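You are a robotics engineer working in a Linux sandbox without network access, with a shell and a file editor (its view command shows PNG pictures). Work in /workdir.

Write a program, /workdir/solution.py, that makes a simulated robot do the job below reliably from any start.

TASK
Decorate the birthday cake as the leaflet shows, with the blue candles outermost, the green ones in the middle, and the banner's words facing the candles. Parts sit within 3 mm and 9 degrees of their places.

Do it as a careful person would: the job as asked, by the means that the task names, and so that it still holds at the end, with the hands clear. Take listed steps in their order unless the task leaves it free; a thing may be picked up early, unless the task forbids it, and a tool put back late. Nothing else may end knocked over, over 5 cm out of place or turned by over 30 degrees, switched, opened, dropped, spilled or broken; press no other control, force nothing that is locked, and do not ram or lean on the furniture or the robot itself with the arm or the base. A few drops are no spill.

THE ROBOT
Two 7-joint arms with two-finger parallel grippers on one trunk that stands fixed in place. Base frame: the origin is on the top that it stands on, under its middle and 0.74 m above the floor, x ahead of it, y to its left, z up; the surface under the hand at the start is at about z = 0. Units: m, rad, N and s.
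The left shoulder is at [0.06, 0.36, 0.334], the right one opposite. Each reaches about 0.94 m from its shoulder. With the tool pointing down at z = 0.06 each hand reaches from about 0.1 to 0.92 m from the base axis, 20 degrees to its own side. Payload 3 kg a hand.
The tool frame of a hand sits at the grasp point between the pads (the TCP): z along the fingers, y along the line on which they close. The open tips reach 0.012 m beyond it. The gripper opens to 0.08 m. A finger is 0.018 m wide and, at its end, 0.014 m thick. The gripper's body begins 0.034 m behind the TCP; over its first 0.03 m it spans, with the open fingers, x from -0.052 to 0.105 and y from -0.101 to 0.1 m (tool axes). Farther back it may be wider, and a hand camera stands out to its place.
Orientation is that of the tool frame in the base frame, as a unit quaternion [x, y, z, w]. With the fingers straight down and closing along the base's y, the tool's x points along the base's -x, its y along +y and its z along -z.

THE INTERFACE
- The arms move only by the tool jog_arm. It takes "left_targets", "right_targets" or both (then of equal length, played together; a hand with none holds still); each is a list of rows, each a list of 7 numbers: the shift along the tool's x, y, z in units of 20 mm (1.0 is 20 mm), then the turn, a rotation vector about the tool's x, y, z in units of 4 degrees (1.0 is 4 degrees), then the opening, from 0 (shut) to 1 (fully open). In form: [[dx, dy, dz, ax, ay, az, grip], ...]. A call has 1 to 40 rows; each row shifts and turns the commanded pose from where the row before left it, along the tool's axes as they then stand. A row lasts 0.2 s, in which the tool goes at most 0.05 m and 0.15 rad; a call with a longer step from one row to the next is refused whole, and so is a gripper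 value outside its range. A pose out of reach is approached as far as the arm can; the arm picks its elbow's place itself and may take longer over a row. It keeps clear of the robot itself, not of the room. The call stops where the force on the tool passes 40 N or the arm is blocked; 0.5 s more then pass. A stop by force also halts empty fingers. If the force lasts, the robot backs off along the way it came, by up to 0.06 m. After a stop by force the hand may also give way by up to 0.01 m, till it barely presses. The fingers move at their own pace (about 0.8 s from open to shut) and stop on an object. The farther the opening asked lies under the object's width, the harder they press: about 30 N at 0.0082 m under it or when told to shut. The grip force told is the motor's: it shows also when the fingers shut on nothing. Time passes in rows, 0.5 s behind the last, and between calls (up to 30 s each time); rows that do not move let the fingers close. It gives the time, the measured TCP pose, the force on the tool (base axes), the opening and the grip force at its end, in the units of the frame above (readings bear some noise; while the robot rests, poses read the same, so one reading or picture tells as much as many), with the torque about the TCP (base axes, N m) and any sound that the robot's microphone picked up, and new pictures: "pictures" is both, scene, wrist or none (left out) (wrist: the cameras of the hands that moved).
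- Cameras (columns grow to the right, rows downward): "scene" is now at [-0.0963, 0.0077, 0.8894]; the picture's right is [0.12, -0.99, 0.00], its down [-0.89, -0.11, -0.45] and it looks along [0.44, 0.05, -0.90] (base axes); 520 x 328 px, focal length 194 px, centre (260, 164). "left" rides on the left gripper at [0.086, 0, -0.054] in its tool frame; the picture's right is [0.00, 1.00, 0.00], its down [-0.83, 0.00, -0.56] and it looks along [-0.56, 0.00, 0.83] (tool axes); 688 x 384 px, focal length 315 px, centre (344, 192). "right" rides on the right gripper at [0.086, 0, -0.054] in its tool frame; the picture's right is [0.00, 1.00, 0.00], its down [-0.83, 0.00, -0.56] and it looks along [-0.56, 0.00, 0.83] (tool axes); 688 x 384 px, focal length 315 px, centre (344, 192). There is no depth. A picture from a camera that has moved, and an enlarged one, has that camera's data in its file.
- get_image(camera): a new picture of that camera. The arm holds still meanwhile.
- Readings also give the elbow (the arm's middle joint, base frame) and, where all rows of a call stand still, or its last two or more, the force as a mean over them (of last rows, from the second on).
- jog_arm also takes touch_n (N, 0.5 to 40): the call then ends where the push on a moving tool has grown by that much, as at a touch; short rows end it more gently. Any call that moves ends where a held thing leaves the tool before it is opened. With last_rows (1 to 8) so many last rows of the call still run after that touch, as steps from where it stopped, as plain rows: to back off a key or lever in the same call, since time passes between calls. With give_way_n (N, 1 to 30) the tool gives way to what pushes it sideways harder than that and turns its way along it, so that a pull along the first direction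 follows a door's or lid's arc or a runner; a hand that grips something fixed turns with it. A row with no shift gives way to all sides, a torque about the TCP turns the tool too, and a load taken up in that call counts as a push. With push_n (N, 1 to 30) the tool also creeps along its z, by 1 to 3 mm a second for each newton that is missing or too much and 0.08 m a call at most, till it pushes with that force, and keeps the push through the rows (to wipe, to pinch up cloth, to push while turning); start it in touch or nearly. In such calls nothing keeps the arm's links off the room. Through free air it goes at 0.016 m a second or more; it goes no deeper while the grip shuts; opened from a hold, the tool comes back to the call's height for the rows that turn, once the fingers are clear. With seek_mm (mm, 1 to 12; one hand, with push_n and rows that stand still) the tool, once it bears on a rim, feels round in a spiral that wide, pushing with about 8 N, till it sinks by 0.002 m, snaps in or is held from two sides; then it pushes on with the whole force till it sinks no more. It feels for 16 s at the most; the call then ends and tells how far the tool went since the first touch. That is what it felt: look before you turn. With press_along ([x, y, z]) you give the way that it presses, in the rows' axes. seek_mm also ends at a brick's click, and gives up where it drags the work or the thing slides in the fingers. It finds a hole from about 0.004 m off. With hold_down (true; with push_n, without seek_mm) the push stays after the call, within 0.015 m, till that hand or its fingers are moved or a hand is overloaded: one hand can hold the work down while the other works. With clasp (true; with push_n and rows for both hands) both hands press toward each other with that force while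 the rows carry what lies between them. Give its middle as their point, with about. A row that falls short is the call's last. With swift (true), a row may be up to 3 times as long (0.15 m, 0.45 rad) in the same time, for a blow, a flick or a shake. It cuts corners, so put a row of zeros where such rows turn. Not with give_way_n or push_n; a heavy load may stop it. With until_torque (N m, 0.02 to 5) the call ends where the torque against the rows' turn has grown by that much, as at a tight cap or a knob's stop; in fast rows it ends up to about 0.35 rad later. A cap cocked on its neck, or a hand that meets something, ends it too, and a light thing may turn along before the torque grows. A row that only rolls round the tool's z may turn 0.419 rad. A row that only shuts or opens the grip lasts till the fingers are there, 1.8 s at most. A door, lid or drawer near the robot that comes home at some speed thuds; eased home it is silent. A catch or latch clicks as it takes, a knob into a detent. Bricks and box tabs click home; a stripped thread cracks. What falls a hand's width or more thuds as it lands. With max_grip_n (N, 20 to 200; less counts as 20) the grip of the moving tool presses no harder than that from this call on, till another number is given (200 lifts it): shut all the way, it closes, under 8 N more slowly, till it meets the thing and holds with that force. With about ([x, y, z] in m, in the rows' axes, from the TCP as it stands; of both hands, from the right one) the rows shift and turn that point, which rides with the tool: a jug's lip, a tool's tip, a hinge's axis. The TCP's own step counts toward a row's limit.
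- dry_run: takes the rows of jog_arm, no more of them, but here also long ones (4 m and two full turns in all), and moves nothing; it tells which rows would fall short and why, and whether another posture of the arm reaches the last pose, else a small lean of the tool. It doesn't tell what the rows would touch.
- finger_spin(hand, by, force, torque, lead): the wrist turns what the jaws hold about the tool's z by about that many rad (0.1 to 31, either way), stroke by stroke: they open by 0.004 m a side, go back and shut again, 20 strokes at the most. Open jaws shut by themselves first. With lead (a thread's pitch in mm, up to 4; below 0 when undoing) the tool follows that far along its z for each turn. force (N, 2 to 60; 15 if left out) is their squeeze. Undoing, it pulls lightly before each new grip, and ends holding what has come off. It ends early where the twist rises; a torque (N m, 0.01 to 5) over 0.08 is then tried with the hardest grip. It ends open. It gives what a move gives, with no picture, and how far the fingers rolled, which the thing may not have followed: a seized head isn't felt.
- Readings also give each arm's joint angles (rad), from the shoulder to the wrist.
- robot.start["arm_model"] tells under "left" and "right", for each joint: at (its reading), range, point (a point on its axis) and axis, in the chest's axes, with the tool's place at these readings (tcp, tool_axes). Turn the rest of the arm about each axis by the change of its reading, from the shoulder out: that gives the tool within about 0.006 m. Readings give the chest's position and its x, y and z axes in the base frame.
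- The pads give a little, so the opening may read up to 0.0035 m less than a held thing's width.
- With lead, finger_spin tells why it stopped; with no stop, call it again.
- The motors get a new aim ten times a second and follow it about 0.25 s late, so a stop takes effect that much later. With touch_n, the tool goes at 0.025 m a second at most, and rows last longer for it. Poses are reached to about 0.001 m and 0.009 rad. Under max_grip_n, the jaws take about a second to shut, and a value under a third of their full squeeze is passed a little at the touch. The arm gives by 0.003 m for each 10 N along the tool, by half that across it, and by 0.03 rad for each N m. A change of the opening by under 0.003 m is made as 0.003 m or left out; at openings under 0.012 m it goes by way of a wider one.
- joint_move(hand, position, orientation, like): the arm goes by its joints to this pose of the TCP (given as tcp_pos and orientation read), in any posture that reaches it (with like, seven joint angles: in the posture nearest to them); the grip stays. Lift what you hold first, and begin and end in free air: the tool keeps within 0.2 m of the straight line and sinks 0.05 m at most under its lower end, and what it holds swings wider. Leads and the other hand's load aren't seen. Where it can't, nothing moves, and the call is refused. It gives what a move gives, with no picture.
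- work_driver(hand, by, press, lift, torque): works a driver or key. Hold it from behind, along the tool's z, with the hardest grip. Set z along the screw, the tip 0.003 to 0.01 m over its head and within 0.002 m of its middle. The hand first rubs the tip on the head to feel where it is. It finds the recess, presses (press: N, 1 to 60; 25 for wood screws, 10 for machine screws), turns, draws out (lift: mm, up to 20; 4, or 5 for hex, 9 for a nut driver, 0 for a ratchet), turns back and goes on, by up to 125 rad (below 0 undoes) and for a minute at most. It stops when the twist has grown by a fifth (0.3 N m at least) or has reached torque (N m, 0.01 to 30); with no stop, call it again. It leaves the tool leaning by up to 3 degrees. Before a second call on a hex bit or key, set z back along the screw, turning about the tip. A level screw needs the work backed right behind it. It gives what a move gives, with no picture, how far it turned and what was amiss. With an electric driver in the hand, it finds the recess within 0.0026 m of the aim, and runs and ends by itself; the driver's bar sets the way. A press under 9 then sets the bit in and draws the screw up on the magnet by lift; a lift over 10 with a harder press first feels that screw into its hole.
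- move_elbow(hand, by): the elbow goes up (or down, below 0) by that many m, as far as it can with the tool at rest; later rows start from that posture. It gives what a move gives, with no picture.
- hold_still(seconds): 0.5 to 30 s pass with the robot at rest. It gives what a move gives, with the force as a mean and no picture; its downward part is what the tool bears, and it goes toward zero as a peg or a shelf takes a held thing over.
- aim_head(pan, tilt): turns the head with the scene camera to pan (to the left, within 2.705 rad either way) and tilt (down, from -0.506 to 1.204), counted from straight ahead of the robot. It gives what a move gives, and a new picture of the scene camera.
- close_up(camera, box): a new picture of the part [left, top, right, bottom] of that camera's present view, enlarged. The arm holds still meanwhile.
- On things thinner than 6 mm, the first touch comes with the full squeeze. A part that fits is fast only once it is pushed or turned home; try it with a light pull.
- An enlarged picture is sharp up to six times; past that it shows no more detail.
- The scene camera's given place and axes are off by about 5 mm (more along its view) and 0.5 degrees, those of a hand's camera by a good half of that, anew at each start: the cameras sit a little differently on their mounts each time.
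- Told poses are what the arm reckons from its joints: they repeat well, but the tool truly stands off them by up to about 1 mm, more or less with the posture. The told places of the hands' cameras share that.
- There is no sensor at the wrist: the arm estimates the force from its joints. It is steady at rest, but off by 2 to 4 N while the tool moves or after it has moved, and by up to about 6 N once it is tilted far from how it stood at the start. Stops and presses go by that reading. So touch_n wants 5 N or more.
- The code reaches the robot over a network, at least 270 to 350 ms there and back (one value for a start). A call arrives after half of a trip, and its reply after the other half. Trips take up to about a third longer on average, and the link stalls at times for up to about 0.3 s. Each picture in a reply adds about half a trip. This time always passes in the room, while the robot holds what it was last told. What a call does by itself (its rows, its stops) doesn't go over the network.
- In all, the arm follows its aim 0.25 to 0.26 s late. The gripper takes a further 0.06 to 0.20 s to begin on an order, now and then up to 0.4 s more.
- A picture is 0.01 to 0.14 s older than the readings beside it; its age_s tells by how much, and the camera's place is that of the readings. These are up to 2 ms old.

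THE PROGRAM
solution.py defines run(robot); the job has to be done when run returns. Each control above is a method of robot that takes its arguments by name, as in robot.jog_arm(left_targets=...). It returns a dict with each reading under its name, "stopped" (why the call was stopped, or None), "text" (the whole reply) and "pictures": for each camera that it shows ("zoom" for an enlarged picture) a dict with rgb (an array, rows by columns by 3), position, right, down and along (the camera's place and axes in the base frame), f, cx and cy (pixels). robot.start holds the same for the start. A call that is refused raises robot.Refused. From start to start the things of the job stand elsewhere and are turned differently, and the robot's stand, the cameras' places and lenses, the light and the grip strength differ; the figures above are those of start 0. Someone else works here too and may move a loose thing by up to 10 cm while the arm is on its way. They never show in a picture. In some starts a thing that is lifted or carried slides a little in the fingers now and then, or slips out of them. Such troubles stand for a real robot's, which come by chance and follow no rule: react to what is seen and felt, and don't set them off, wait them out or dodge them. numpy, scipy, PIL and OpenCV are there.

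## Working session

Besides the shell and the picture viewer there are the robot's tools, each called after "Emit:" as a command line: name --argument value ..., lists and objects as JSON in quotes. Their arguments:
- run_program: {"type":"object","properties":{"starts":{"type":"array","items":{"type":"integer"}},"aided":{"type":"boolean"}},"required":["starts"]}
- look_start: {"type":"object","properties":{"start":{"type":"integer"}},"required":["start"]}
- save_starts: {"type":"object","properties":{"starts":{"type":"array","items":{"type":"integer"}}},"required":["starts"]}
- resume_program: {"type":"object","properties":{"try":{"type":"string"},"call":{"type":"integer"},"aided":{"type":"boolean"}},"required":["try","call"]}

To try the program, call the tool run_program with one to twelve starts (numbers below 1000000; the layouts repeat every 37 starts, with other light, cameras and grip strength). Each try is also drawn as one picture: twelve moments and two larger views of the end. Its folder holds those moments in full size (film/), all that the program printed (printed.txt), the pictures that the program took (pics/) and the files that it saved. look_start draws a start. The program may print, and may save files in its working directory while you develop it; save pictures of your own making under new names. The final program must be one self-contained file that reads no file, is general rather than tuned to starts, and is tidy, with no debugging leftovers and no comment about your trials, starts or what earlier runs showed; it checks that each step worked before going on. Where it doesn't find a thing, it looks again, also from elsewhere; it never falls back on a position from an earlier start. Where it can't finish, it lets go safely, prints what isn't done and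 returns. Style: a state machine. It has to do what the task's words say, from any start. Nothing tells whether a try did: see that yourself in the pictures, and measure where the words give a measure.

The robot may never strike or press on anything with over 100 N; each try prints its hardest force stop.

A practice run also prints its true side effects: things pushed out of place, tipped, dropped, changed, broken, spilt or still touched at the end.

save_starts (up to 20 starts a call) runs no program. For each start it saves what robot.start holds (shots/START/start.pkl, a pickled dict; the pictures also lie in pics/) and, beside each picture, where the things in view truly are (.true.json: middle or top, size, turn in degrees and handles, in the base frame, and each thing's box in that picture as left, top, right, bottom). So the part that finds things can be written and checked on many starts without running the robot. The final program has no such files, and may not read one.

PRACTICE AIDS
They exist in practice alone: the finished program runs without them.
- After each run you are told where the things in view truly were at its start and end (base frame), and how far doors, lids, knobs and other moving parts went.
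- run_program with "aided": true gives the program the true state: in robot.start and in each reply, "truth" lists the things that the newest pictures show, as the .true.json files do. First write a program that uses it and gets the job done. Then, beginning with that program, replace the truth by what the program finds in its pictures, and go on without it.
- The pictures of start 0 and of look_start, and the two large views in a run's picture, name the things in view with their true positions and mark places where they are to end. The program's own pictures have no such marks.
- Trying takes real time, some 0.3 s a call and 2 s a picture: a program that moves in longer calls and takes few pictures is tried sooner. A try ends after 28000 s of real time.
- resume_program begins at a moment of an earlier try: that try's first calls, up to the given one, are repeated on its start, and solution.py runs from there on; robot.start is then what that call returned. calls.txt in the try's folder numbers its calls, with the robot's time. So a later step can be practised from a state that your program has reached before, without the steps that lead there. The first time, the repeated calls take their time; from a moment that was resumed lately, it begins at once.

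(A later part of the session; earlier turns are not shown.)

```bash
cd /workdir; ls runs | tail; wc -l src/*.py; cat runs/012_start3/log.txt | cut -c1-260
```

```text
007_start8
007_start9
008_start3
008_start4
009_start3
009_start4
010_start3
011_start3
012_start3
012_start4
   137 src/a_geom.py
   107 src/b_arm.py
   267 src/c_space.py
   224 src/d_body.py
   321 src/e_fit.py
   136 src/f_kit.py
   284 src/g_table.py
   112 src/h_plan.py
   132 src/i_crew.py
   411 src/j_job.py
  2131 total
== prepare call=0 t=0 real=0 cpu=1 pics=0 seat=None
    [1] jog left n=3 d=[  0.    0.  -96.9] g=80.0 open=80.0 F=[ 0.3  0.4 -1. ] 
    [2] jog right n=4 d=[   0.     0.  -159.9] g=80.0 open=80.0 F=[ 0.8 -1.2  0.2] 
== survey call=2 t=3 real=3 cpu=1 pics=0 seat=None
    [3] move right [ 382.1 -386.3  479.9] dq=0.01 open=80.0 
  fit#1 calibrate_camera pads q=0.61 sup=[0.59, 0.63] seen=[97, 97] strain=1.6 d=[-1.1 -0.2 -2.2] rot=0.3 at=[-1.1 -0.2  1.1] tilt=0.2
    [7] move left [393.2   5.4 491.2] dq=0.21 open=80.0 
  fit#2 calibrate_camera pads q=0.63 sup=[0.63, 0.63] seen=[96, 99] strain=2.4 d=[ 5.5  2.3 -4.3] rot=0.1 at=[ 5.5  2.3 -1.1] tilt=0.0
  fit#3 fit_cake hole q=0.98 sup=[0.98] seen=[192] strain=0.4 d=[0. 0. 0.] rot=0.0 at=[310.6 109.1  86. ] tilt=0.0
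      alt [(111, 0), (110, 0), (109, 0), (2, 0)]
    [12] move left [354.6 334.2 486.1] dq=0.00 open=80.0 
  fit#4 refit_board board q=0.94 sup=[0.95, 0.93, 0.95] seen=[761, 759, 361] strain=1.5 d=[ 0.3  1.6 -0.3] rot=0.3 at=[ 376.3 -245.9   11.7] tilt=0.0
  fit#5 other_board board q=0.95 sup=[0.0, 0.95, 0.95] seen=[0, 779, 739] strain=0.8 d=[0. 0. 0.] rot=0.0 at=[356.2 354.5  15. ] tilt=0.0
      alt [(834, 0), (198, 0)]
  fit#6 fit_loose rose q=0.72 sup=[0.72] seen=[116] strain=0.7 d=[0. 0. 0.] rot=0.0 at=[391.3 483.7  19.7] tilt=137.9
      alt [(36, 138), (34, 138), (32, 10), (31, 17), (30, 9), (28, 149), (28, 13), (27, 14)]
  fit#7 fit_loose rose q=0.79 sup=[0.79] seen=[110] strain=0.7 d=[0. 0. 0.] rot=0.0 at=[227.6 314.6  19.7] tilt=137.7
      alt [(43, 138), (36, 11), (35, 8), (34, 11), (34, 9), (33, 28), (32, 13), (31, 9)]
  fit#8 fit_loose rose q=0.80 sup=[0.8] seen=[114] strain=0.3 d=[0. 0. 0.] rot=0.0 at=[574.9 296.7  21.1] tilt=174.1
      alt [(45, 174), (45, 174), (45, 175), (45, 174), (44, 174), (44, 174), (44, 174), (43, 175)]
  fit#9 fit_loose candle holder q=0.87 sup=[0.87] seen=[100] strain=2.0 d=[0. 0. 0.] rot=0.0 at=[366.7 469.    7.5] tilt=67.6
      alt [(46, 68), (40, 77), (39, 84), (39, 84), (37, 86), (19, 49), (18, 40), (-11, 96)]
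  fit#10 fit_loose candle holder q=0.88 sup=[0.88] seen=[119] strain=0.9 d=[0. 0. 0.] rot=0.0 at=[455.6 522.9  12.9] tilt=111.1
      alt [(56, 111), (55, 111), (53, 111), (37, 34), (36, 34), (35, 34), (20, 23), (19, 96)]
  fit#11 fit_loose candle holder q=0.87 sup=[0.87] seen=[119] strain=2.3 d=[0. 0. 0.] rot=0.0 at=[178.4 467.4  12.5] tilt=108.6
      alt [(55, 109), (54, 109), (54, 109), (53, 109), (37, 38), (35, 38), (31, 37), (18, 76)]
  fit#12 fit_loose candle holder q=0.89 sup=[0.89] seen=[107] strain=1.6 d=[0. 0. 0.] rot=0.0 at=[591.  367.1   7.8] tilt=68.9
      alt [(52, 69), (51, 69), (48, 69), (35, 21), (32, 47), (31, 27), (29, 156), (24, 15)]
  fit#13 fit_loose candle holder q=0.91 sup=[0.91] seen=[123] strain=2.7 d=[0. 0. 0.] rot=0.0 at=[619.9 276.4  12.7] tilt=108.6
      alt [(60, 109), (60, 109), (59, 108), (43, 43), (42, 45), (41, 43), (20, 27), (18, 76)]
  fit#14 fit_loose candle holder q=0.37 sup=[0.37] seen=[95] strain=1.8 d=[0. 0. 0.] rot=0.0 at=[257.8 855.4  19.2] tilt=146.6
      alt [(-4, 147), (-5, 125), (-5, 151), (-12, 139), (-12, 8), (-13, 140), (-13, 105), (-13, 116)]
  fit#15 fit_loose candle holder q=0.36 sup=[0.36] seen=[136] strain=2.2 d=[0. 0. 0.] rot=0.0 at=[254.2 891.4  18.6] tilt=165.5
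      alt [(-7, 165), (-8, 166), (-12, 111), (-12, 73), (-17, 10), (-17, 37), (-18, 41), (-19, 143)]
  fit#16 fit_loose candle holder q=0.36 sup=[0.36] seen=[95] strain=3.4 d=[0. 0. 0.] rot=0.0 at=[271.  947.4  18.3] tilt=135.2
      alt [(-7, 135), (-18, 44), (-18, 42), (-22, 42), (-25, 22), (-25, 64), (-26, 144), (-35, 116)]
== choose call=25 t=15 real=94 cpu=33 pics=20 seat=None
== search call=25 t=15 real=94 cpu=33 pics=20 seat=the red rose at (0, -14) mm
    [26] move left [531.4 244.5 383.7] dq=0.08 open=80.0 
  fit#17 fit_loose candle holder q=0.92 sup=[0.92] seen=[129] strain=0.7 d=[0. 0. 0.] rot=0.0 at=[469.8 124.   13. ] tilt=110.8
      alt [(68, 111), (64, 111), (64, 113), (63, 113), (51, 82), (49, 80), (12, 22), (9, 7)]
== choose call=28 t=55 real=105 cpu=37 pics=22 seat=the red rose at (0, -14) mm
== plan call=28 t=55 real=107 cpu=38 pics=22 seat=the red rose at (0, -14) mm
== approach call=28 t=55 real=107 cpu=39 pics=22 seat=the red rose at (0, -14) mm
  reach left w=4 lean=158 cost=3.6 at=[398.9 480.8  30.2] z=[-0.44, -0.02, -0.9]
    [29] move left [420.9 481.6 125.1] dq=0.09 open=80.0 
    [30] jog left n=1 d=[0. 0. 0.] g=16.0 open=15.8 F=[1.1 0.4 0.6] 
  fit#18 refit_board board q=0.88 sup=[0.88] seen=[537] strain=1.2 d=[ 0.8 -1.3 -0.4] rot=0.0 at=[357.  353.2  14.6] tilt=0.0
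  fit#19 measure_part rose q=0.72 sup=[0.77, 0.67] seen=[117, 113] strain=1.5 d=[ 0.9 -0.6  0.7] rot=5.8 at=[392.2 483.1  20.6] tilt=142.8
    [33] jog left n=2 d=[-9.7 12.1 43.8] g=16.0 open=15.8 F=[-0.6  0.4 -0.7] 
  fit#20 measure_part rose q=0.76 sup=[0.81, 0.8, 0.67] seen=[117, 119, 113] strain=0.7 d=[ 0.7 -0.1  0.2] rot=0.6 at=[392.8 482.8  20.5] tilt=143.4
    [35] jog left n=11 d=[-0.4  0.2 50.9] g=16.0 open=15.8 F=[ 0.3 -0.1  1.4] 
    [36] jog left n=1 d=[0. 0. 0.] g=0.0 open=2.9 F=[0.1 0.4 0.8] 
    [37] jog left n=8 d=[ 14.6 -23.3 -75.1] g=0.0 open=2.9 F=[ 1.1 -0.1  0.1] 
== carry call=37 t=77 real=133 cpu=40 pics=25 seat=the red rose at (0, -14) mm
  fit#21 measure_held rose q=0.88 sup=[0.88] seen=[58] strain=1.3 d=[-0.7  1.6  0.6] rot=3.2 at=[391.5 484.1 101.3] tilt=141.6
== hand_over call=38 t=77 real=134 cpu=41 pics=26 seat=the red rose at (0, -14) mm
    [39] jog right n=1 d=[0. 0. 0.] g=38.0 open=38.2 F=[0.3 1.8 0.3] 
    [40] move left [381.1 252.9 140.4] dq=0.07 open=2.9 
    [41] move left [404.4  41.1 212. ] dq=0.01 open=2.9 
    [42] move right [429.1 -47.8 263.4] dq=0.18 open=38.2 
  fit#22 measure_held rose q=0.91 sup=[0.92, 0.9] seen=[90, 56] strain=0.7 d=[-0.2 -0.  -0.5] rot=0.0 at=[407.   30.7 217.5] tilt=61.4
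    [45] jog right n=3 d=[ 0.   1.2 45.7] g=38.0 open=38.2 F=[2.6 0.4 2.3] 
  fit#23 measure_held rose q=0.88 sup=[0.88, 0.88] seen=[92, 56] strain=0.6 d=[-0.  -0.1 -0.1] rot=0.0 at=[407.   30.6 217.4] tilt=61.4
    [48] jog right n=7 d=[ 0.8  0.5 30.2] g=38.0 open=38.2 F=[4.  0.7 0.8] 
    [49] jog right n=1 d=[0. 0. 0.] g=0.0 open=28.3 F=[3.3 1.1 1.2] 
    [50] jog left n=1 d=[0. 0. 0.] g=16.0 open=16.0 F=[-0.5 -2.5  0.5] 
    [51] jog left n=4 d=[  0.1  -0.1 -50. ] g=16.0 open=16.0 F=[-0.5 -4.3  1.5] 
== carry call=51 t=104 real=188 cpu=43 pics=30 seat=the red rose at (0, -14) mm
  fit#24 measure_held rose q=0.85 sup=[0.85] seen=[88] strain=0.7 d=[ 0.1 -0.3  0.6] rot=1.7 at=[407.   30.3 217.9] tilt=63.3
== align call=52 t=104 real=191 cpu=44 pics=31 seat=the red rose at (0, -14) mm
  reach right w=28 lean=2 cost=0.4 at=[315.  109.4 105.1] z=[0.0, -0.04, -1.0]
    [53] move left [452.4 558.4 522.1] dq=0.04 open=16.0 
    [54] move right [315.  111.3 205.2] dq=0.05 open=27.3 
    [55] move left [317.9 258.3 122. ] dq=0.02 open=16.0 
  fit#25 register hole q=0.91 sup=[0.96, 0.87] seen=[13, 16] strain=0.8 d=[ 1.3 -0.4  0.2] rot=0.0 at=[316.  109.   86.2] tilt=0.0
  fit#26 measure_held rose q=0.78 sup=[0.0, 0.78] seen=[0, 88] strain=0.3 d=[-0.1 -0.2  0.3] rot=0.0 at=[314.5 110.9 188.2] tilt=0.8
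    [59] jog right n=5 d=[ 0.5 -0.9 76.2] g=0.0 open=27.3 F=[1.5 0.  2.5] 
  fit#27 register hole q=0.74 sup=[0.73, 0.75] seen=[13, 13] strain=1.1 d=[0.  0.2 0. ] rot=0.0 at=[316.  109.2  86.2] tilt=0.0
  fit#28 measure_held rose q=0.77 sup=[0.76, 0.77] seen=[70, 88] strain=0.8 d=[-0.4 -0.2 -0.3] rot=2.3 at=[316.5 109.1 111.2] tilt=0.5
== insert call=61 t=120 real=228 cpu=46 pics=36 seat=the red rose at (0, -14) mm
    [62] jog right n=1 d=[-0.5 -0.1  2.2] g=0.0 open=27.3 F=[1.4 0.3 2.5] 
    [63] jog right n=1 d=[ 1.2 -0.7 -0. ] g=0.0 open=27.3 F=[1.4 0.1 2.3] 
    [64] jog right n=7 d=[-0.1  0.   6.1] g=0.0 open=27.3 F=[-0.1  0.2  2.1] 
    [65] jog right n=6 d=[-0.5 -0.3 14.2] g=0.0 open=27.3 F=[-0.5  0.4  1.1] 
    [66] jog right n=1 d=[0. 0. 0.] g=38.0 open=38.2 F=[-0.1  0.1  1. ] 
    [67] jog right n=4 d=[ -0.1  -0.3 -50. ] g=38.0 open=38.2 F=[ 1.4  1.2 -0.4] 
== check call=67 t=131 real=240 cpu=46 pics=36 seat=the red rose at (0, -14) mm
  fit#29 check rose q=0.84 sup=[0.83, 0.86] seen=[90, 91] strain=1.2 d=[-0.3  0.6  1.1] rot=0.0 at=[316.1 109.9  86.1] tilt=1.1
the red rose at (0, -14) mm is in place
  truth [('sugar rose', [316.0, 109.0, 86.0], 0, 100.0)] mine [316.1 109.9  86.1]
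== choose call=69 t=131 real=243 cpu=47 pics=38 seat=the red rose at (0, -14) mm
== plan call=69 t=131 real=245 cpu=49 pics=38 seat=the red rose at (-34, 8) mm
== approach call=69 t=131 real=245 cpu=50 pics=38 seat=the red rose at (-34, 8) mm
  reach right w=4 lean=158 cost=3.7 at=[235.7 314.1  30.3] z=[-0.36, -0.04, -0.93]
    [70] move left [352.7 536.2 497.1] dq=0.01 open=16.0 
    REFUSED joint_move it found no way there; nothing moved [1.228, 0.818, -0.019, 1.359, 0.372, 1.163, -1.854] from {'left': [-0.693, -0.777, -0.023, 2.395, 0.318, 1.407, 0.757], 'right': [1.023, 0.246, 0.054, 2.243, -0.059, 0.684, -1.592]}
    [71] move right [305.4 221.4 144.6] dq=0.06 open=38.2 
    REFUSED joint_move it found no way there; nothing moved [1.228, 0.818, -0.019, 1.359, 0.372, 1.163, -1.854] from {'left': [-0.693, -0.777, -0.023, 2.395, 0.318, 1.407, 0.757], 'right': [1.073, 0.534, 0.075, 1.799, 0.119, 0.922, -1.7]}
    [72] move right [286.1 270.9 136. ] dq=0.05 open=38.2 
    REFUSED joint_move it found no way there; nothing moved [1.228, 0.818, -0.019, 1.359, 0.372, 1.163, -1.854] from {'left': [-0.693, -0.777, -0.023, 2.395, 0.318, 1.407, 0.757], 'right': [1.108, 0.675, 0.079, 1.585, 0.211, 1.033, -1.754]}
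    [73] move right [272.2 293.5 131. ] dq=0.05 open=38.2 
    REFUSED joint_move it found no way there; nothing moved [1.228, 0.818, -0.019, 1.359, 0.372, 1.163, -1.854] from {'left': [-0.691, -0.777, -0.023, 2.395, 0.318, 1.407, 0.757], 'right': [1.133, 0.749, 0.077, 1.471, 0.255, 1.094, -1.787]}
!! TROUBLE the right arm refused a move: it found no way there; nothing moved
== recover call=73 t=144 real=261 cpu=50 pics=38 seat=the red rose at (-34, 8) mm
== choose call=73 t=144 real=261 cpu=50 pics=38 seat=the red rose at (-34, 8) mm
== plan call=73 t=144 real=263 cpu=52 pics=38 seat=the red rose at (-34, 8) mm
== approach call=73 t=144 real=263 cpu=53 pics=38 seat=the red rose at (-34, 8) mm
  reach right w=4 lean=158 cost=3.6 at=[235.7 314.1  30.3] z=[-0.36, -0.04, -0.93]
    [74] move left [398.6 533.1 465.8] dq=0.02 open=16.0 
    [75] move right [253.5 316.1 127. ] dq=0.05 open=38.2 
    [76] jog right n=1 d=[0. 0. 0.] g=16.0 open=15.1 F=[1.2 0.5 0. ] 
  fit#30 refit_board board q=0.98 sup=[0.98] seen=[122] strain=0.6 d=[ 0.4  1.2 -0.1] rot=0.2 at=[357.4 354.4  14.9] tilt=0.0
  fit#31 measure_part rose q=0.84 sup=[0.91, 0.78] seen=[93, 108] strain=0.6 d=[ 0.  -0.   0.3] rot=2.3 at=[227.7 314.6  20.2] tilt=140.0
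    [79] jog right n=2 d=[13.8 -5.9 46. ] g=16.0 open=15.1 F=[-0.2 -0.5  2.4] 
  fit#32 measure_part rose q=0.86 sup=[0.92, 0.89, 0.78] seen=[93, 99, 108] strain=0.4 d=[0.3 0.1 0.1] rot=0.4 at=[227.8 314.7  20.2] tilt=140.3
    [81] jog right n=11 d=[ 0.2  0.6 50.4] g=16.0 open=15.1 F=[ 2.8 -0.5  2.4] 
    [82] jog right n=1 d=[0. 0. 0.] g=0.0 open=3.4 F=[2.6 0.2 0.8] 
    [83] jog right n=8 d=[-23.6   9.2 -75.9] g=0.0 open=0.0 F=[ 0.1 -0.2 -2. ] stopped in row 8 (right hand): the held thing left the tool; the commanded pose is now the measured one
== carry call=83 t=166 real=298 cpu=55 pics=41 seat=the red rose at (-34, 8) mm
  fit#33 measure_held rose q=0.04 sup=[0.04] seen=[36] strain=0.3 d=[-0.   0.2  0.3] rot=0.7 at=[227.9 315.4 101. ] tilt=140.8
  fit#34 measure_held rose q=0.03 sup=[0.03] seen=[42] strain=0.6 d=[0.2 0.3 3. ] rot=3.8 at=[228.1 315.5 103.8] tilt=144.4
!! TROUBLE the rose has slipped out of the fingers
== recover call=84 t=166 real=300 cpu=55 pics=42 seat=the red rose at (-34, 8) mm
== survey call=84 t=166 real=300 cpu=55 pics=42 seat=the red rose at (-34, 8) mm
    [85] move right [454.   84.5 216.3] dq=0.00 open=0.0 
    [86] move right [ 384.6 -393.4  470.2] dq=0.03 open=0.0 
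    [88] move left [373.9  26.2 439.1] dq=0.06 open=16.0 
  fit#35 fit_cake hole q=0.83 sup=[0.83] seen=[261] strain=0.4 d=[0. 0. 0.] rot=0.0 at=[311.3 108.8  86.1] tilt=0.0
      alt [(113, 0), (112, 0), (111, 0), (1, 0)]
    [91] move left [395.3 299.7 498.1] dq=0.02 open=16.0 
  fit#36 refit_board board q=0.93 sup=[0.93, 0.92, 0.95] seen=[756, 781, 408] strain=1.8 d=[ 0.9  1.6 -0.6] rot=0.1 at=[ 376.6 -245.7   11.4] tilt=0.0
  fit#37 other_board board q=0.94 sup=[0.0, 0.94, 0.95] seen=[0, 746, 739] strain=2.3 d=[0. 0. 0.] rot=0.0 at=[357.5 356.2  15. ] tilt=0.0
      alt [(807, 0), (150, 0)]
  fit#38 fit_loose rose q=0.87 sup=[0.87] seen=[103] strain=0.5 d=[0. 0. 0.] rot=0.0 at=[236.7 307.5  21.2] tilt=175.8
      alt [(48, 176), (48, 176), (47, 176), (46, 176), (45, 9), (45, 9), (45, 9), (44, 14)]
  fit#39 fit_loose candle holder q=0.92 sup=[0.92] seen=[98] strain=1.7 d=[0. 0. 0.] rot=0.0 at=[365.7 468.9   7.6] tilt=67.8
      alt [(50, 68), (48, 68), (47, 78), (46, 68), (46, 77), (43, 79), (23, 43), (-9, 97)]
  fit#40 fit_loose candle holder q=0.84 sup=[0.84] seen=[118] strain=1.0 d=[0. 0. 0.] rot=0.0 at=[455.3 523.4  13. ] tilt=111.2
      alt [(52, 111), (50, 111), (49, 112), (36, 41), (34, 43), (32, 41), (18, 23), (15, 95)]
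  fit#41 fit_loose candle holder q=0.89 sup=[0.89] seen=[120] strain=2.4 d=[0. 0. 0.] rot=0.0 at=[178.1 468.3  12.5] tilt=108.7
      alt [(57, 109), (56, 109), (55, 109), (55, 109), (37, 32), (37, 32), (36, 32), (19, 74)]
  fit#42 fit_loose candle holder q=0.92 sup=[0.92] seen=[106] strain=1.6 d=[0. 0. 0.] rot=0.0 at=[591.1 365.6   7.9] tilt=68.9
      alt [(54, 69), (52, 69), (51, 69), (49, 69), (33, 148), (33, 47), (32, 148), (19, 1)]
  fit#43 fit_loose candle holder q=0.94 sup=[0.94] seen=[128] strain=0.6 d=[0. 0. 0.] rot=0.0 at=[469.9 125.   12.9] tilt=110.8
      alt [(69, 111), (67, 111), (62, 112), (61, 101), (57, 102), (47, 98), (42, 122), (27, 110)]
  fit#44 fit_loose candle holder q=0.26 sup=[0.26] seen=[144] strain=2.3 d=[0. 0. 0.] rot=0.0 at=[659.  774.8   5.4] tilt=51.2
      alt [(-22, 51), (-28, 144), (-29, 58), (-29, 55), (-32, 81), (-32, 140), (-36, 69), (-40, 108)]
  fit#45 fit_loose candle holder q=0.18 sup=[0.18] seen=[103] strain=0.7 d=[0. 0. 0.] rot=0.0 at=[703.2 787.3   7.3] tilt=65.4
      alt [(-23, 65), (-23, 41), (-27, 143), (-27, 51), (-29, 140), (-30, 40), (-37, 105), (-38, 68)]
  fit#46 fit_loose candle holder q=0.39 sup=[0.39] seen=[104] strain=1.9 d=[0. 0. 0.] rot=0.0 at=[540.5 900.8  18.8] tilt=139.4
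      alt [(-2, 139), (-6, 153), (-7, 114), (-8, 141), (-8, 159), (-9, 161), (-14, 146), (-19, 142)]
  fit#47 fit_loose candle holder q=0.46 sup=[0.46] seen=[82] strain=3.9 d=[0. 0. 0.] rot=0.0 at=[ 558.  -199.4   18.7] tilt=164.1
      alt [(0, 164), (0, 110), (-3, 134), (-4, 67), (-5, 142), (-6, 140), (-6, 91), (-23, 39)]
  fit#48 fit_loose candle holder q=0.31 sup=[0.31] seen=[109] strain=3.0 d=[0. 0. 0.] rot=0.0 at=[269.3 947.6  19.4] tilt=148.0
      alt [(-12, 148), (-15, 147), (-18, 13), (-20, 11), (-25, 19), (-26, 101), (-29, 46), (-30, 107)]
  fit#49 fit_loose candle holder q=0.51 sup=[0.51] seen=[76] strain=2.5 d=[0. 0. 0.] rot=0.0 at=[ 581.3 -213.9    9. ] tilt=80.9
      alt [(7, 81), (4, 109), (4, 90), (0, 82), (-1, 142), (-2, 138), (-9, 43), (-23, 44)]
== choose call=104 t=181 real=406 cpu=94 pics=58 seat=the red rose at (-34, 8) mm
== search call=104 t=181 real=406 cpu=94 pics=58 seat=the red rose at (-34, 8) mm
    [105] move left [559.2 479.8 367.9] dq=0.11 open=16.0 
  fit#50 fit_loose rose q=0.86 sup=[0.86] seen=[116] strain=0.3 d=[0. 0. 0.] rot=0.0 at=[575.5 296.   21.2] tilt=175.0
      alt [(53, 175), (53, 174), (53, 174), (52, 175), (52, 12), (51, 176), (51, 10), (49, 13)]
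== choose call=107 t=227 real=418 cpu=97 pics=60 seat=the red rose at (-34, 8) mm
== plan call=107 t=227 real=420 cpu=100 pics=60 seat=the red rose at (-34, 8) mm
== approach call=107 t=227 real=421 cpu=100 pics=60 seat=the red rose at (-34, 8) mm
  reach right w=4 lean=158 cost=3.5 at=[236.9 308.7  34.5] z=[-0.27, -0.22, -0.94]
    [108] move left [423.9 546.6 493.6] dq=0.02 open=16.0 
    [109] move right [485.6 -23.9 357.4] dq=0.04 open=0.0 
    REFUSED joint_move it found no way there; nothing moved [1.082, 0.954, 0.273, 1.113, -0.033, 1.394, 0.773] from {'left': [-0.527, -0.426, 0.009, 2.08, 0.087, 1.557, 0.152], 'right': [0.496, 0.253, 0.201, 1.63, -0.047, 1.689, 0.36]}
    [110] move right [411.8 174.6 255.5] dq=0.02 open=0.0 
    REFUSED joint_move it found no way there; nothing moved [1.082, 0.954, 0.273, 1.113, -0.033, 1.394, 0.773] from {'left': [-0.525, -0.422, 0.009, 2.079, 0.087, 1.559, 0.152], 'right': [0.777, 0.607, 0.253, 1.37, -0.047, 1.546, 0.569]}
    [111] move right [339.8 256.4 195.5] dq=0.02 open=0.0 
    REFUSED joint_move it found no way there; nothing moved [1.082, 0.954, 0.273, 1.113, -0.033, 1.394, 0.773] from {'left': [-0.525, -0.424, 0.009, 2.079, 0.087, 1.557, 0.154], 'right': [0.913, 0.785, 0.286, 1.236, -0.058, 1.475, 0.681]}
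    [112] move right [297.9 290.7 164.5] dq=0.02 open=0.0 
    REFUSED joint_move it found no way there; nothing moved [1.082, 0.954, 0.273, 1.113, -0.033, 1.394, 0.773] from {'left': [-0.525, -0.424, 0.009, 2.079, 0.087, 1.557, 0.154], 'right': [0.984, 0.873, 0.298, 1.171, -0.059, 1.438, 0.737]}
!! TROUBLE the right arm refused a move: it found no way there; nothing moved
```

```bash
cd /workdir; cat src/a_geom.py src/b_arm.py src/c_space.py
```

```text
"""Decorates the birthday cake as its leaflet shows.

The order is the leaflet's: roses and posts, banner, stars, candle holders, candles.
Loose parts are picked up by the spike and passed to the other hand, which takes the head.
Each part is lined up with its seat in the cameras of both hands before it is lowered.
Lengths are in metres and angles in radians, in the robot's base frame unless said otherwise.
"""
from copy import copy
from dataclasses import dataclass, field
from functools import cache, cached_property

import cv2
import numpy as np
from scipy.spatial import ConvexHull
from scipy.spatial.transform import Rotation

MM = 0.001
DEG = np.pi / 180
EX, EY, UP = np.eye(3)
TOOL_DOWN = np.diag([-1.0, 1.0, -1.0])


class Trouble(Exception):
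    """A step did not work; the state machine decides how to go on."""


# ---------------------------------------------------------------- geometry

def dot(a, b):
    return np.sum(a * b, axis=-1)


def norm(v):
    return np.sqrt(dot(v, v))


def unit(v):
    v = np.asarray(v, float)
    return v / np.maximum(norm(v), 1e-12)[..., None]


def angle_between(a, b):
    return np.arccos(np.clip(dot(unit(a), unit(b)), -1, 1))


def wrap(angle):
    return (angle + np.pi) % (2 * np.pi) - np.pi


def rotation(vector):
    vector = np.asarray(vector, float)
    return Rotation.from_rotvec(vector.reshape(-1, 3)).as_matrix().reshape(vector.shape + (3,))


def turn(axis, angle):
    return rotation(np.asarray(angle, float)[..., None] * axis)


def rotation_vector(matrix):
    return Rotation.from_matrix(matrix.reshape(-1, 3, 3)).as_rotvec().reshape(matrix.shape[:-1])


def swing(a, b):
    """The smallest rotation that takes direction a to direction b."""
    axis = np.cross(a, b)
    axis = np.where(norm(axis)[..., None] < 1e-9, np.cross(a, [0.6, 0.48, 0.64]), axis)
    return turn(unit(axis), angle_between(a, b))


def grid(*axes):
    return [a.ravel() for a in np.meshgrid(*axes, indexing="ij")]


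def circle(count):
    return np.arange(count) * 2 * np.pi / count


def heading(angle):
    return np.stack([np.cos(angle), np.sin(angle), np.zeros_like(angle)], -1)


class Pose:
    """One rigid pose, or an array of them."""

    def __init__(self, p=(0, 0, 0), R=np.eye(3)):
        p, R = np.asarray(p, float), np.asarray(R, float)
        shape = np.broadcast_shapes(p.shape[:-1], R.shape[:-2])
        self.p = np.array(np.broadcast_to(p, shape + (3,)))
        self.R = np.array(np.broadcast_to(R, shape + (3, 3)))

    x = property(lambda self: self.R[..., 0])
    y = property(lambda self: self.R[..., 1])
    z = property(lambda self: self.R[..., 2])
    yaw = property(lambda self: np.arctan2(self.R[..., 1, 0], self.R[..., 0, 0]))

    def __getitem__(self, index):
        return Pose(self.p[index], self.R[index])

    def __matmul__(self, other):
        return Pose(self.p + (self.R @ other.p[..., None])[..., 0], self.R @ other.R)

    def inverse(self):
        back = np.swapaxes(self.R, -1, -2)
        return Pose(-(back @ self.p[..., None])[..., 0], back)

    def shifted(self, by):
        return Pose(self.p + by, self.R)

    def to_world(self, points):
        return points @ np.swapaxes(self.R, -1, -2) + self.p[..., None, :]

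    def to_local(self, points):
        return (points - self.p[..., None, :]) @ self.R

    def at(self, *point):
        return self.p + self.R @ np.array(point, float)

    def gap_to(self, other):
        """The distance and the angle between two poses."""
        cosine = (np.sum(self.R * other.R, axis=(-1, -2)) - 1) / 2
        return norm(self.p - other.p), np.arccos(np.clip(cosine, -1, 1))

    def toward(self, other, share):
        share = np.asarray(share, float)[..., None]
        spin = rotation_vector(other.R @ self.R.T)
        return Pose(self.p + share * (other.p - self.p), rotation(share * spin) @ self.R)


def flat_pose(x, y, yaw):
    return Pose(np.stack([x, y, np.zeros_like(x)], -1), turn(UP, yaw))


def join(poses):
    return Pose(np.concatenate([a.p.reshape(-1, 3) for a in poses]),
                np.concatenate([a.R.reshape(-1, 3, 3) for a in poses]))


# ---------------------------------------------------------------- the arms

HANDS = ("left", "right")
OTHER = {"left": "right", "right": "left"}
SIDE = {"left": 1.0, "right": -1.0}
SHOULDER = {hand: np.array([0.06, 0.36 * SIDE[hand], 0.334]) for hand in HANDS}
LINKS = ((0, 0, 0), (0, 0, -1), (0, 0.316, 1), (0.0825, 0, 1),
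         (-0.0825, 0.384, -1), (0, 0, 1), (0.088, 0, 1))  # offset, length, quarter twists
WRIST_TO_TOOL = 0.207
JOINT_LOW = np.array([-2.862, -1.727, -2.862, 0.105, -2.862, -0.575, -3.647])
JOINT_HIGH = np.array([2.862, 1.727, 2.862, 3.036, 2.862, 3.124, 2.076])
FULL_OPENING = 0.08


def link_poses(hand, q):
    """The frames of the seven links and of the tool, along the last array axis."""
    mirror = -SIDE[hand]
    angles = q * np.array([mirror, 1, mirror, -1, mirror, -1, mirror]) + np.pi * (np.arange(7) == 5)
    x, y, z, p = (np.broadcast_to(v, q.shape[:-1] + (3,)) for v in (EX, EY, UP, SHOULDER[hand]))
    places, axes = [], []
    for i, (offset, length, twist) in enumerate(LINKS):
        if twist:
            y, z = twist * z, -twist * y
        p = p + offset * x + length * z
        c, s = np.cos(angles[..., i, None]), np.sin(angles[..., i, None])
        x, y = c * x + s * y, c * y - s * x
        places.append(p)
        axes.append(np.stack([x, y, z], -1))
    places.append(p + WRIST_TO_TOOL * z)
    axes.append(np.stack([-x, -y, z], -1))
    return Pose(np.stack(places, -2), np.stack(axes, -3))


def tool_pose(hand, q):
    links = link_poses(hand, q)
    return Pose(links.p[..., 7, :], links.R[..., 7, :, :])


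def elbow_swivel(hand, q):
    """How far the elbow is swung from its highest place, about the shoulder-wrist line."""
    links = link_poses(hand, q)
    line, elbow = unit(links.p[..., 4, :] - SHOULDER[hand]), links.p[..., 3, :] - SHOULDER[hand]
    top = unit(UP - line[..., 2:] * line)
    return np.arctan2(dot(elbow, np.cross(line, top)), dot(elbow, top))


def natural_wrist(hand, tool):
    """The flange's place from the shoulder, and the usual direction of the last link's offset."""
    flange = tool.p - WRIST_TO_TOOL * tool.z - SHOULDER[hand]
    lean = unit(flange) - 0.7 * UP
    return flange, unit(lean - dot(lean, tool.z)[..., None] * tool.z)


def twist_of(hand, q):
    """The arm's free motion as one number: the elbow's swivel plus the wrist's turn round the tool."""
    links, tool = link_poses(hand, q), tool_pose(hand, q)
    _, usual = natural_wrist(hand, tool)
    offset = links.x[..., 5, :]
    return elbow_swivel(hand, q) + np.arctan2(dot(offset, np.cross(usual, tool.z)), dot(offset, usual))


def joints_for(hand, tool, twist):
    """Inverse kinematics for a given twist (see twist_of); NaN where the pose is out of reach."""
    flange, usual = natural_wrist(hand, tool)
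    z7, sideways = tool.z, np.cross(usual, tool.z)
    upper, lower = np.hypot(0.316, 0.0825), np.hypot(0.384, 0.0825)
    twist = np.asarray(twist, float)[..., None] + 0 * flange[..., :1]
    spin, before = 0.3 * twist, None
    for _ in range(9):
        x6 = np.cos(spin) * usual + np.sin(spin) * sideways
        wrist = flange - 0.088 * x6
        reach = norm(wrist)[..., None]
        line = wrist / reach
        top = unit(UP - line[..., 2:] * line)
        out = np.cos(twist - spin) * top + np.sin(twist - spin) * np.cross(line, top)
        cosine = np.clip((upper ** 2 + reach ** 2 - lower ** 2) / (2 * upper * reach), -1, 1)
        elbow = cosine * line + np.sqrt(1 - cosine ** 2) * out
        z4, z6 = np.cross(line, out), np.cross(z7, x6)
        forearm = unit(wrist - upper * elbow)
        z5 = (0.384 * forearm - 0.0825 * np.cross(z4, forearm)) / lower
        skew = dot(z5, z6)[..., None]
        slope = 1.5 if before is None else (skew - before[1]) / (spin - before[0] + 1e-12)
        before = spin, skew
        spin = spin - np.clip(skew / np.maximum(slope, 0.2), -0.5, 0.5)
    z3 = (0.316 * elbow + 0.0825 * np.cross(z4, elbow)) / upper
    x3 = np.cross(z3, z4)
    q1, q2 = np.arctan2(z3[..., 1], z3[..., 0]), np.arccos(np.clip(z3[..., 2], -1, 1))
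    z2 = heading(q1 + np.pi / 2)
    q3 = np.arctan2(dot(x3, z2), dot(x3, np.cross(z2, z3)))
    flip = np.abs(q3) > np.pi / 2
    q1, q2, q3 = wrap(q1 + flip * np.pi), np.where(flip, -q2, q2), wrap(q3 + flip * np.pi)
    q4 = np.arctan2(dot(z5, x3), dot(z5, z3)) % (2 * np.pi)
    q5 = np.arctan2(dot(z6, np.cross(z5, z4)), dot(z6, z4))
    q6 = np.arctan2(dot(z5, x6), dot(z5, z7))
    mirror = -SIDE[hand]
    q7 = wrap(mirror * np.arctan2(-dot(tool.x, z6), -dot(tool.x, x6)) + np.pi / 4) - np.pi / 4
    q = np.stack([mirror * q1, q2, mirror * q3, q4, mirror * q5, q6, q7], -1)
    failed = (np.abs(skew[..., 0]) > 1e-3) | (reach[..., 0] > upper + lower - 0.004)
    return np.where(failed[..., None], np.nan, q)


def joint_room(q):
    """The distance to the nearest joint limit or stretched posture; negative when out of reach."""
    room = np.minimum(q - JOINT_LOW, JOINT_HIGH - q).min(-1)
    return np.nan_to_num(np.minimum(room, q[..., 3] - 0.6), nan=-1.0)


# ---------------------------------------------------------------- free space

# Balls round the links: link, centre in the link's frame, radius.
ARM_BALLS = np.array([
    (0, 0, -.08, 0, .065), (0, 0, -.03, 0, .065), (0, 0, 0, -.12, .065), (0, 0, 0, -.18, .065),
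    (1, 0, 0, .03, .065), (1, 0, 0, .08, .065), (1, 0, -.12, 0, .065), (1, 0, -.17, 0, .065),
    (2, 0, 0, -.06, .06), (2, 0, 0, -.1, .065), (2, .08, .06, 0, .06), (2, .08, .02, 0, .06),
    (3, 0, 0, .02, .06), (3, 0, 0, .06, .06), (3, -.08, .095, 0, .065), (3, -.08, .06, 0, .06),
    (4, 0, 0, -.22, .065), (4, 0, .05, -.18, .055), (4, 0, .08, -.13, .04), (4, 0, .09, -.08, .04),
    (4, 0, .035, 0, .06), (4, 0, .08, 0, .06),
    (5, 0, 0, 0, .058), (5, .085, .035, 0, .055), (5, .085, -.01, 0, .055), (5, .04, .01, 0, .055)])
# Boxes round the hand without its fingers: lower and upper corner in the tool's frame.
HAND_BOXES = MM * np.array([
    ((-22, -103, -58), (22, 103, -31)), ((-33, -105, -112), (33, 105, -58)),
    ((-55, -19, -84), (-28, 19, -43)), ((67, -16, -86), (108, 16, -47)),
    ((25, -8, -99), (72, 8, -64)), ((-48, -48, -170), (48, 48, -108)),
    ((-26, -103, -152), (26, 103, -110))])


def hand_boxes(opening):
    g = opening / 2 / MM
    finger = MM * np.array([((-9, g, -6), (9, g + 14.5, 8)), ((-6, g, 8), (6, g + 14.5, 12)),
                            ((-10.5, g + 5, -34), (10.5, g + 26, -9))])
    twin = finger.copy()
    twin[:, :, 1] = -finger[:, ::-1, 1]
    return np.concatenate([finger, twin, HAND_BOXES])


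def box_distance(points, low, high):
    beyond = np.maximum(low - points, points - high)
    x, y, z = beyond[..., 0], beyond[..., 1], beyond[..., 2]
    outside = np.sqrt(np.maximum(x, 0) ** 2 + np.maximum(y, 0) ** 2 + np.maximum(z, 0) ** 2)
    return outside + np.minimum(np.maximum(np.maximum(x, y), z), 0)


def hand_distance(points, opening):
    """From points in the tool's frame to the hand."""
    return np.min([box_distance(points, *box) for box in hand_boxes(opening)], axis=0)


def box_edges(boxes, step):
    """Points along the edges of boxes."""
    points = []
    for low, high in boxes:
        counts = np.ceil((high - low) / step).astype(int) + 1
        lattice = np.stack(grid(*map(np.linspace, low, high, counts)), -1)
        points.append(lattice[(np.isclose(lattice, low) | np.isclose(lattice, high)).sum(1) >= 2])
    return np.concatenate(points)


HAND_EDGES = box_edges(HAND_BOXES, 0.035)


@cache
def hand_points(opening):
    fingers = hand_boxes(opening)[:6]
    return np.concatenate([box_edges(fingers[[0, 3]], 0.01), box_edges(fingers[[1, 2, 4, 5]], 0.015), HAND_EDGES])


def arm_balls(hand, q):
    links = link_poses(hand, q)
    index = ARM_BALLS[:, 0].astype(int)
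    return links.p[..., index, :] + (links.R[..., index, :, :] @ ARM_BALLS[:, 1:4, None])[..., 0]


def with_radius(points, radius):
    return np.column_stack([points, np.broadcast_to(radius, len(points))])


def moved_balls(pose, balls):
    return with_radius(pose.to_world(balls[:, :3]), balls[:, 3])


NO_BALLS = np.zeros((0, 4))


@dataclass
class Space:
    """What one arm has to keep clear of."""
    low: np.ndarray  # the free room's corners
    high: np.ndarray
    drums: list = field(default_factory=list)  # x, y, radius and top of upright cylinders
    boxes: list = field(default_factory=list)  # pose, lower and upper corner
    balls: np.ndarray = field(default_factory=NO_BALLS.copy)

    def with_arm(self, hand, q, opening, load=NO_BALLS):
        tool = tool_pose(hand, q)
        balls = [self.balls, with_radius(arm_balls(hand, q), ARM_BALLS[:, 4] + 0.01),
                 with_radius(tool.to_world(hand_points(opening)), 0), moved_balls(tool, load)]
        boxes = self.boxes + [(tool, *box) for box in hand_boxes(opening)]
        return Space(self.low, self.high, self.drums, boxes, np.concatenate(balls))

    def solid_distance(self, points):
        distance = np.minimum(points - self.low, self.high - points).min(-1)
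        for x, y, radius, top in self.drums:
            side = np.hypot(points[..., 0] - x, points[..., 1] - y) - radius
            over = points[..., 2] - top
            outside = np.hypot(np.maximum(side, 0), np.maximum(over, 0))
            distance = np.minimum(distance, outside + np.minimum(np.maximum(side, over), 0))
        for pose, low, high in self.boxes:
            near = norm(points - pose.at(*(low + high) / 2)) < norm(high - low) / 2 + 0.11
            local = (points[near] - pose.p) @ pose.R
            distance[near] = np.minimum(distance[near], box_distance(local, low, high))
        return distance

    def distance(self, points):
        distance = self.solid_distance(points)
        if len(self.balls):
            centres = self.balls[:, :3]
            square = dot(points, points)[..., None] - 2 * points @ centres.T + dot(centres, centres)
            to_balls = np.sqrt(np.maximum(square, 0)) - self.balls[:, 3]
            distance = np.minimum(distance, to_balls.min(-1))
        return distance

    def hand_clearance(self, tools, opening, load=NO_BALLS):
        """For an array of tool poses; clearances above 4 cm are not told apart."""
        clearance = np.minimum(self.solid_distance(tools.to_world(hand_points(opening))).min(-1), 0.04)
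        balls = self.balls[box_distance(self.balls[:, :3], tools.p.min(0), tools.p.max(0)) < 0.25 + self.balls[:, 3]]
        local = tools.to_local(balls[:, :3])
        radius = np.broadcast_to(balls[:, 3], local.shape[:-1])
        near = norm(local + 0.07 * UP) < 0.18 + radius
        to_balls = np.ones(near.shape)
        to_balls[near] = hand_distance(local[near], opening) - radius[near]
        clearance = np.minimum(clearance, to_balls.min(-1, initial=1))
        if len(load):
            carried = self.distance(tools.to_world(load[:, :3])) - load[:, 3]
            clearance = np.minimum(clearance, carried.min(-1))
        return clearance

    def arm_clearance(self, hand, q, opening):
        """For an array of postures: the links against the room, and the hand against its own arm."""
        balls, radius = arm_balls(hand, q), ARM_BALLS[:, 4]
        clearance = (self.distance(balls[:, 6:]) - radius[6:] - 0.005).min(-1)
        own = hand_distance(tool_pose(hand, q).to_local(balls[:, :20]), opening) - radius[:20]
        wrist = norm(balls[:, :8, None] - balls[:, None, 20:]) - radius[:8, None] - radius[20:]
        return np.minimum(clearance, np.minimum(own.min(-1), wrist.min((-1, -2))))

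    def clearance(self, hand, q, opening, load=NO_BALLS):
        return np.minimum(self.hand_clearance(tool_pose(hand, q), opening, load),
                          self.arm_clearance(hand, q, opening))


# ---------------------------------------------------------------- planning

TWISTS = DEG * np.arange(-100, 101, 20)
JOINT_ROOM = 0.07
TRAVEL_CLEARANCE = 0.02


@dataclass
class Posture:
    """One candidate of a search, with the joint angles at each of its stations."""
    index: int
    q: np.ndarray
    cost: float


def strain_of(hand, q):
    """How awkward postures are."""
    return 12 * np.maximum(0.3 - joint_room(q), 0) ** 2 + 0.5 * elbow_swivel(hand, q) ** 2 + 0.1 * q[..., 4] ** 2


def least_strain(hand, tools):
    """For each tool pose the strain of the arm's easiest posture; infinite when out of reach."""
    q = np.array([joints_for(hand, tools, twist) for twist in TWISTS[1::2]])
    return np.where(joint_room(q) > JOINT_ROOM, strain_of(hand, q), np.inf).min(0)


def sweep_clearance(space, stations, opening):
    """The hand's least clearance at the stations and halfway between them."""
    halves = [Pose((a.p + b.p) / 2, a.R) for a, b in zip(stations, stations[1:])]
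    return np.min([space.hand_clearance(tools, opening) for tools in [*stations, *halves]], axis=0)


def postures(space, hand, stations, opening, cost=0.0, near=None, groups=None, least=0.5 * MM, most=8):
    """The cheapest candidates, one of each group, that the arm can take through all stations with one twist.

    Each station is an array of tool poses, with one entry for each candidate.
    """
    count = len(stations[0].p)
    groups = np.arange(count) if groups is None else groups
    index, twist = grid(np.nonzero(np.isfinite(np.broadcast_to(cost, count)))[0], TWISTS)
    q = np.zeros((len(index), 0, 7))
    for station in stations:
        q = np.concatenate([q, joints_for(hand, station[index], twist)[:, None]], 1)
        keep = (joint_room(q[:, -1]) > JOINT_ROOM) & (np.abs(q[:, -1, 3:] - q[:, 0, 3:]).max(-1) < 1.3)
        index, twist, q = index[keep], twist[keep], q[keep]
    cost = np.broadcast_to(cost, count)[index] + strain_of(hand, q).max(-1)
    if near is not None:
        cost = cost + 0.15 * np.abs(q[:, 0] - near).max(-1)
    clearance = np.full(count, np.inf)
    to_beat = np.full(groups.max() + 1, np.inf)
    found, waiting = {}, np.argsort(cost)
    while len(waiting):
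        batch, waiting = waiting[:150], waiting[150:]
        fresh = np.unique(index[batch][np.isinf(clearance[index[batch]])])
        if len(fresh):
            clearance[fresh] = sweep_clearance(space, [station[fresh] for station in stations], opening)
        batch = batch[clearance[index[batch]] > least]
        if len(batch):
            gaps = space.arm_clearance(hand, q[batch].reshape(-1, 7), opening).reshape(len(batch), -1).min(-1)
            for i, gap in zip(batch, gaps):
                total = cost[i] + crowding(clearance[index[i]]) + max(1 - gap / 0.04, 0) ** 2
                if gap > 0.005 and total < to_beat[groups[index[i]]]:
                    to_beat[groups[index[i]]] = total
                    found[groups[index[i]]] = Posture(index[i], q[i], total)
        limit = np.minimum(to_beat, np.sort(to_beat)[:most].max())[groups[index[waiting]]]
        known = clearance[index[waiting]]
        waiting = waiting[(known > least) & (cost[waiting] + crowding(known) < limit)]
    return sorted(found.values(), key=lambda posture: posture.cost)[:most]


def crowding(clearance):
    return 0.5 * np.maximum(1 - clearance / 0.015, 0) ** 2 + 1.5 * np.maximum(1 - clearance / 0.003, 0)


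def find_route(space, hand, start, goal, opening, load, rng):
    """Postures that lead from start to goal in straight joint moves, or None."""
    ends = np.array([start, goal])
    end_tools = tool_pose(hand, ends)
    end_gaps = space.clearance(hand, ends, opening, load)

    def is_clear(q):
        tools = tool_pose(hand, q)
        away = np.array([norm(tools.p - p) for p in end_tools.p])
        need = np.minimum((end_gaps[:, None] - MM + 0.1 * away).min(0), TRAVEL_CLEARANCE)
        return space.clearance(hand, q, opening, load) >= need

    def is_open(a, b):
        q = np.linspace(a, b, 3 + int(np.abs((b - a) * [2, 2, 2, 2, 1, 1, 0.5]).max() / 0.05))
        path = tool_pose(hand, q).p
        chord = np.linspace(path[0], path[-1], len(path))
        if norm(path - chord).max() > 0.16 or path[:, 2].min() < chord[:, 2].min() - 0.035:
            return False
        return is_clear(q[::5]).all() and is_clear(q).all()

    if is_open(start, goal):
        return [goal]
    count = 90
    share = np.clip(rng.uniform(-0.3, 1.3, count), 0, 1)
    between = start + share[:, None] * (goal - start)
    spread = np.linspace(0.02, 0.2, count)[:, None]
    lifted = tool_pose(hand, between).shifted(spread * (rng.normal(size=(count, 3)) * 0.6 + UP))
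    vias = joints_for(hand, lifted, twist_of(hand, between) * rng.uniform(0.3, 1.2, count))
    shaken = between + rng.normal(size=(count, 7)) * spread * 2.5
    vias = np.concatenate([vias, shaken])
    vias = vias[joint_room(vias) > JOINT_ROOM]
    vias = vias[is_clear(vias)] if len(vias) else vias
    vias = sorted(vias, key=lambda q: norm(q - start) + norm(q - goal))
    from_start, to_goal = [], []
    for via in vias[:70]:
        first, second = is_open(start, via), is_open(via, goal)
        if first and second:
            return [via, goal]
        if first or second:
            (from_start if first else to_goal).append(via)
    pairs = [(a, b) for a in from_start for b in to_goal]
    pairs.sort(key=lambda pair: norm(pair[0] - start) + norm(pair[1] - pair[0]) + norm(goal - pair[1]))
    for a, b in pairs[:60]:
        if is_open(a, b):
            return [a, b, goal]
        middle = (a + b) / 2
        if is_open(a, middle) and is_open(middle, b):
            return [a, middle, b, goal]
    return None
```

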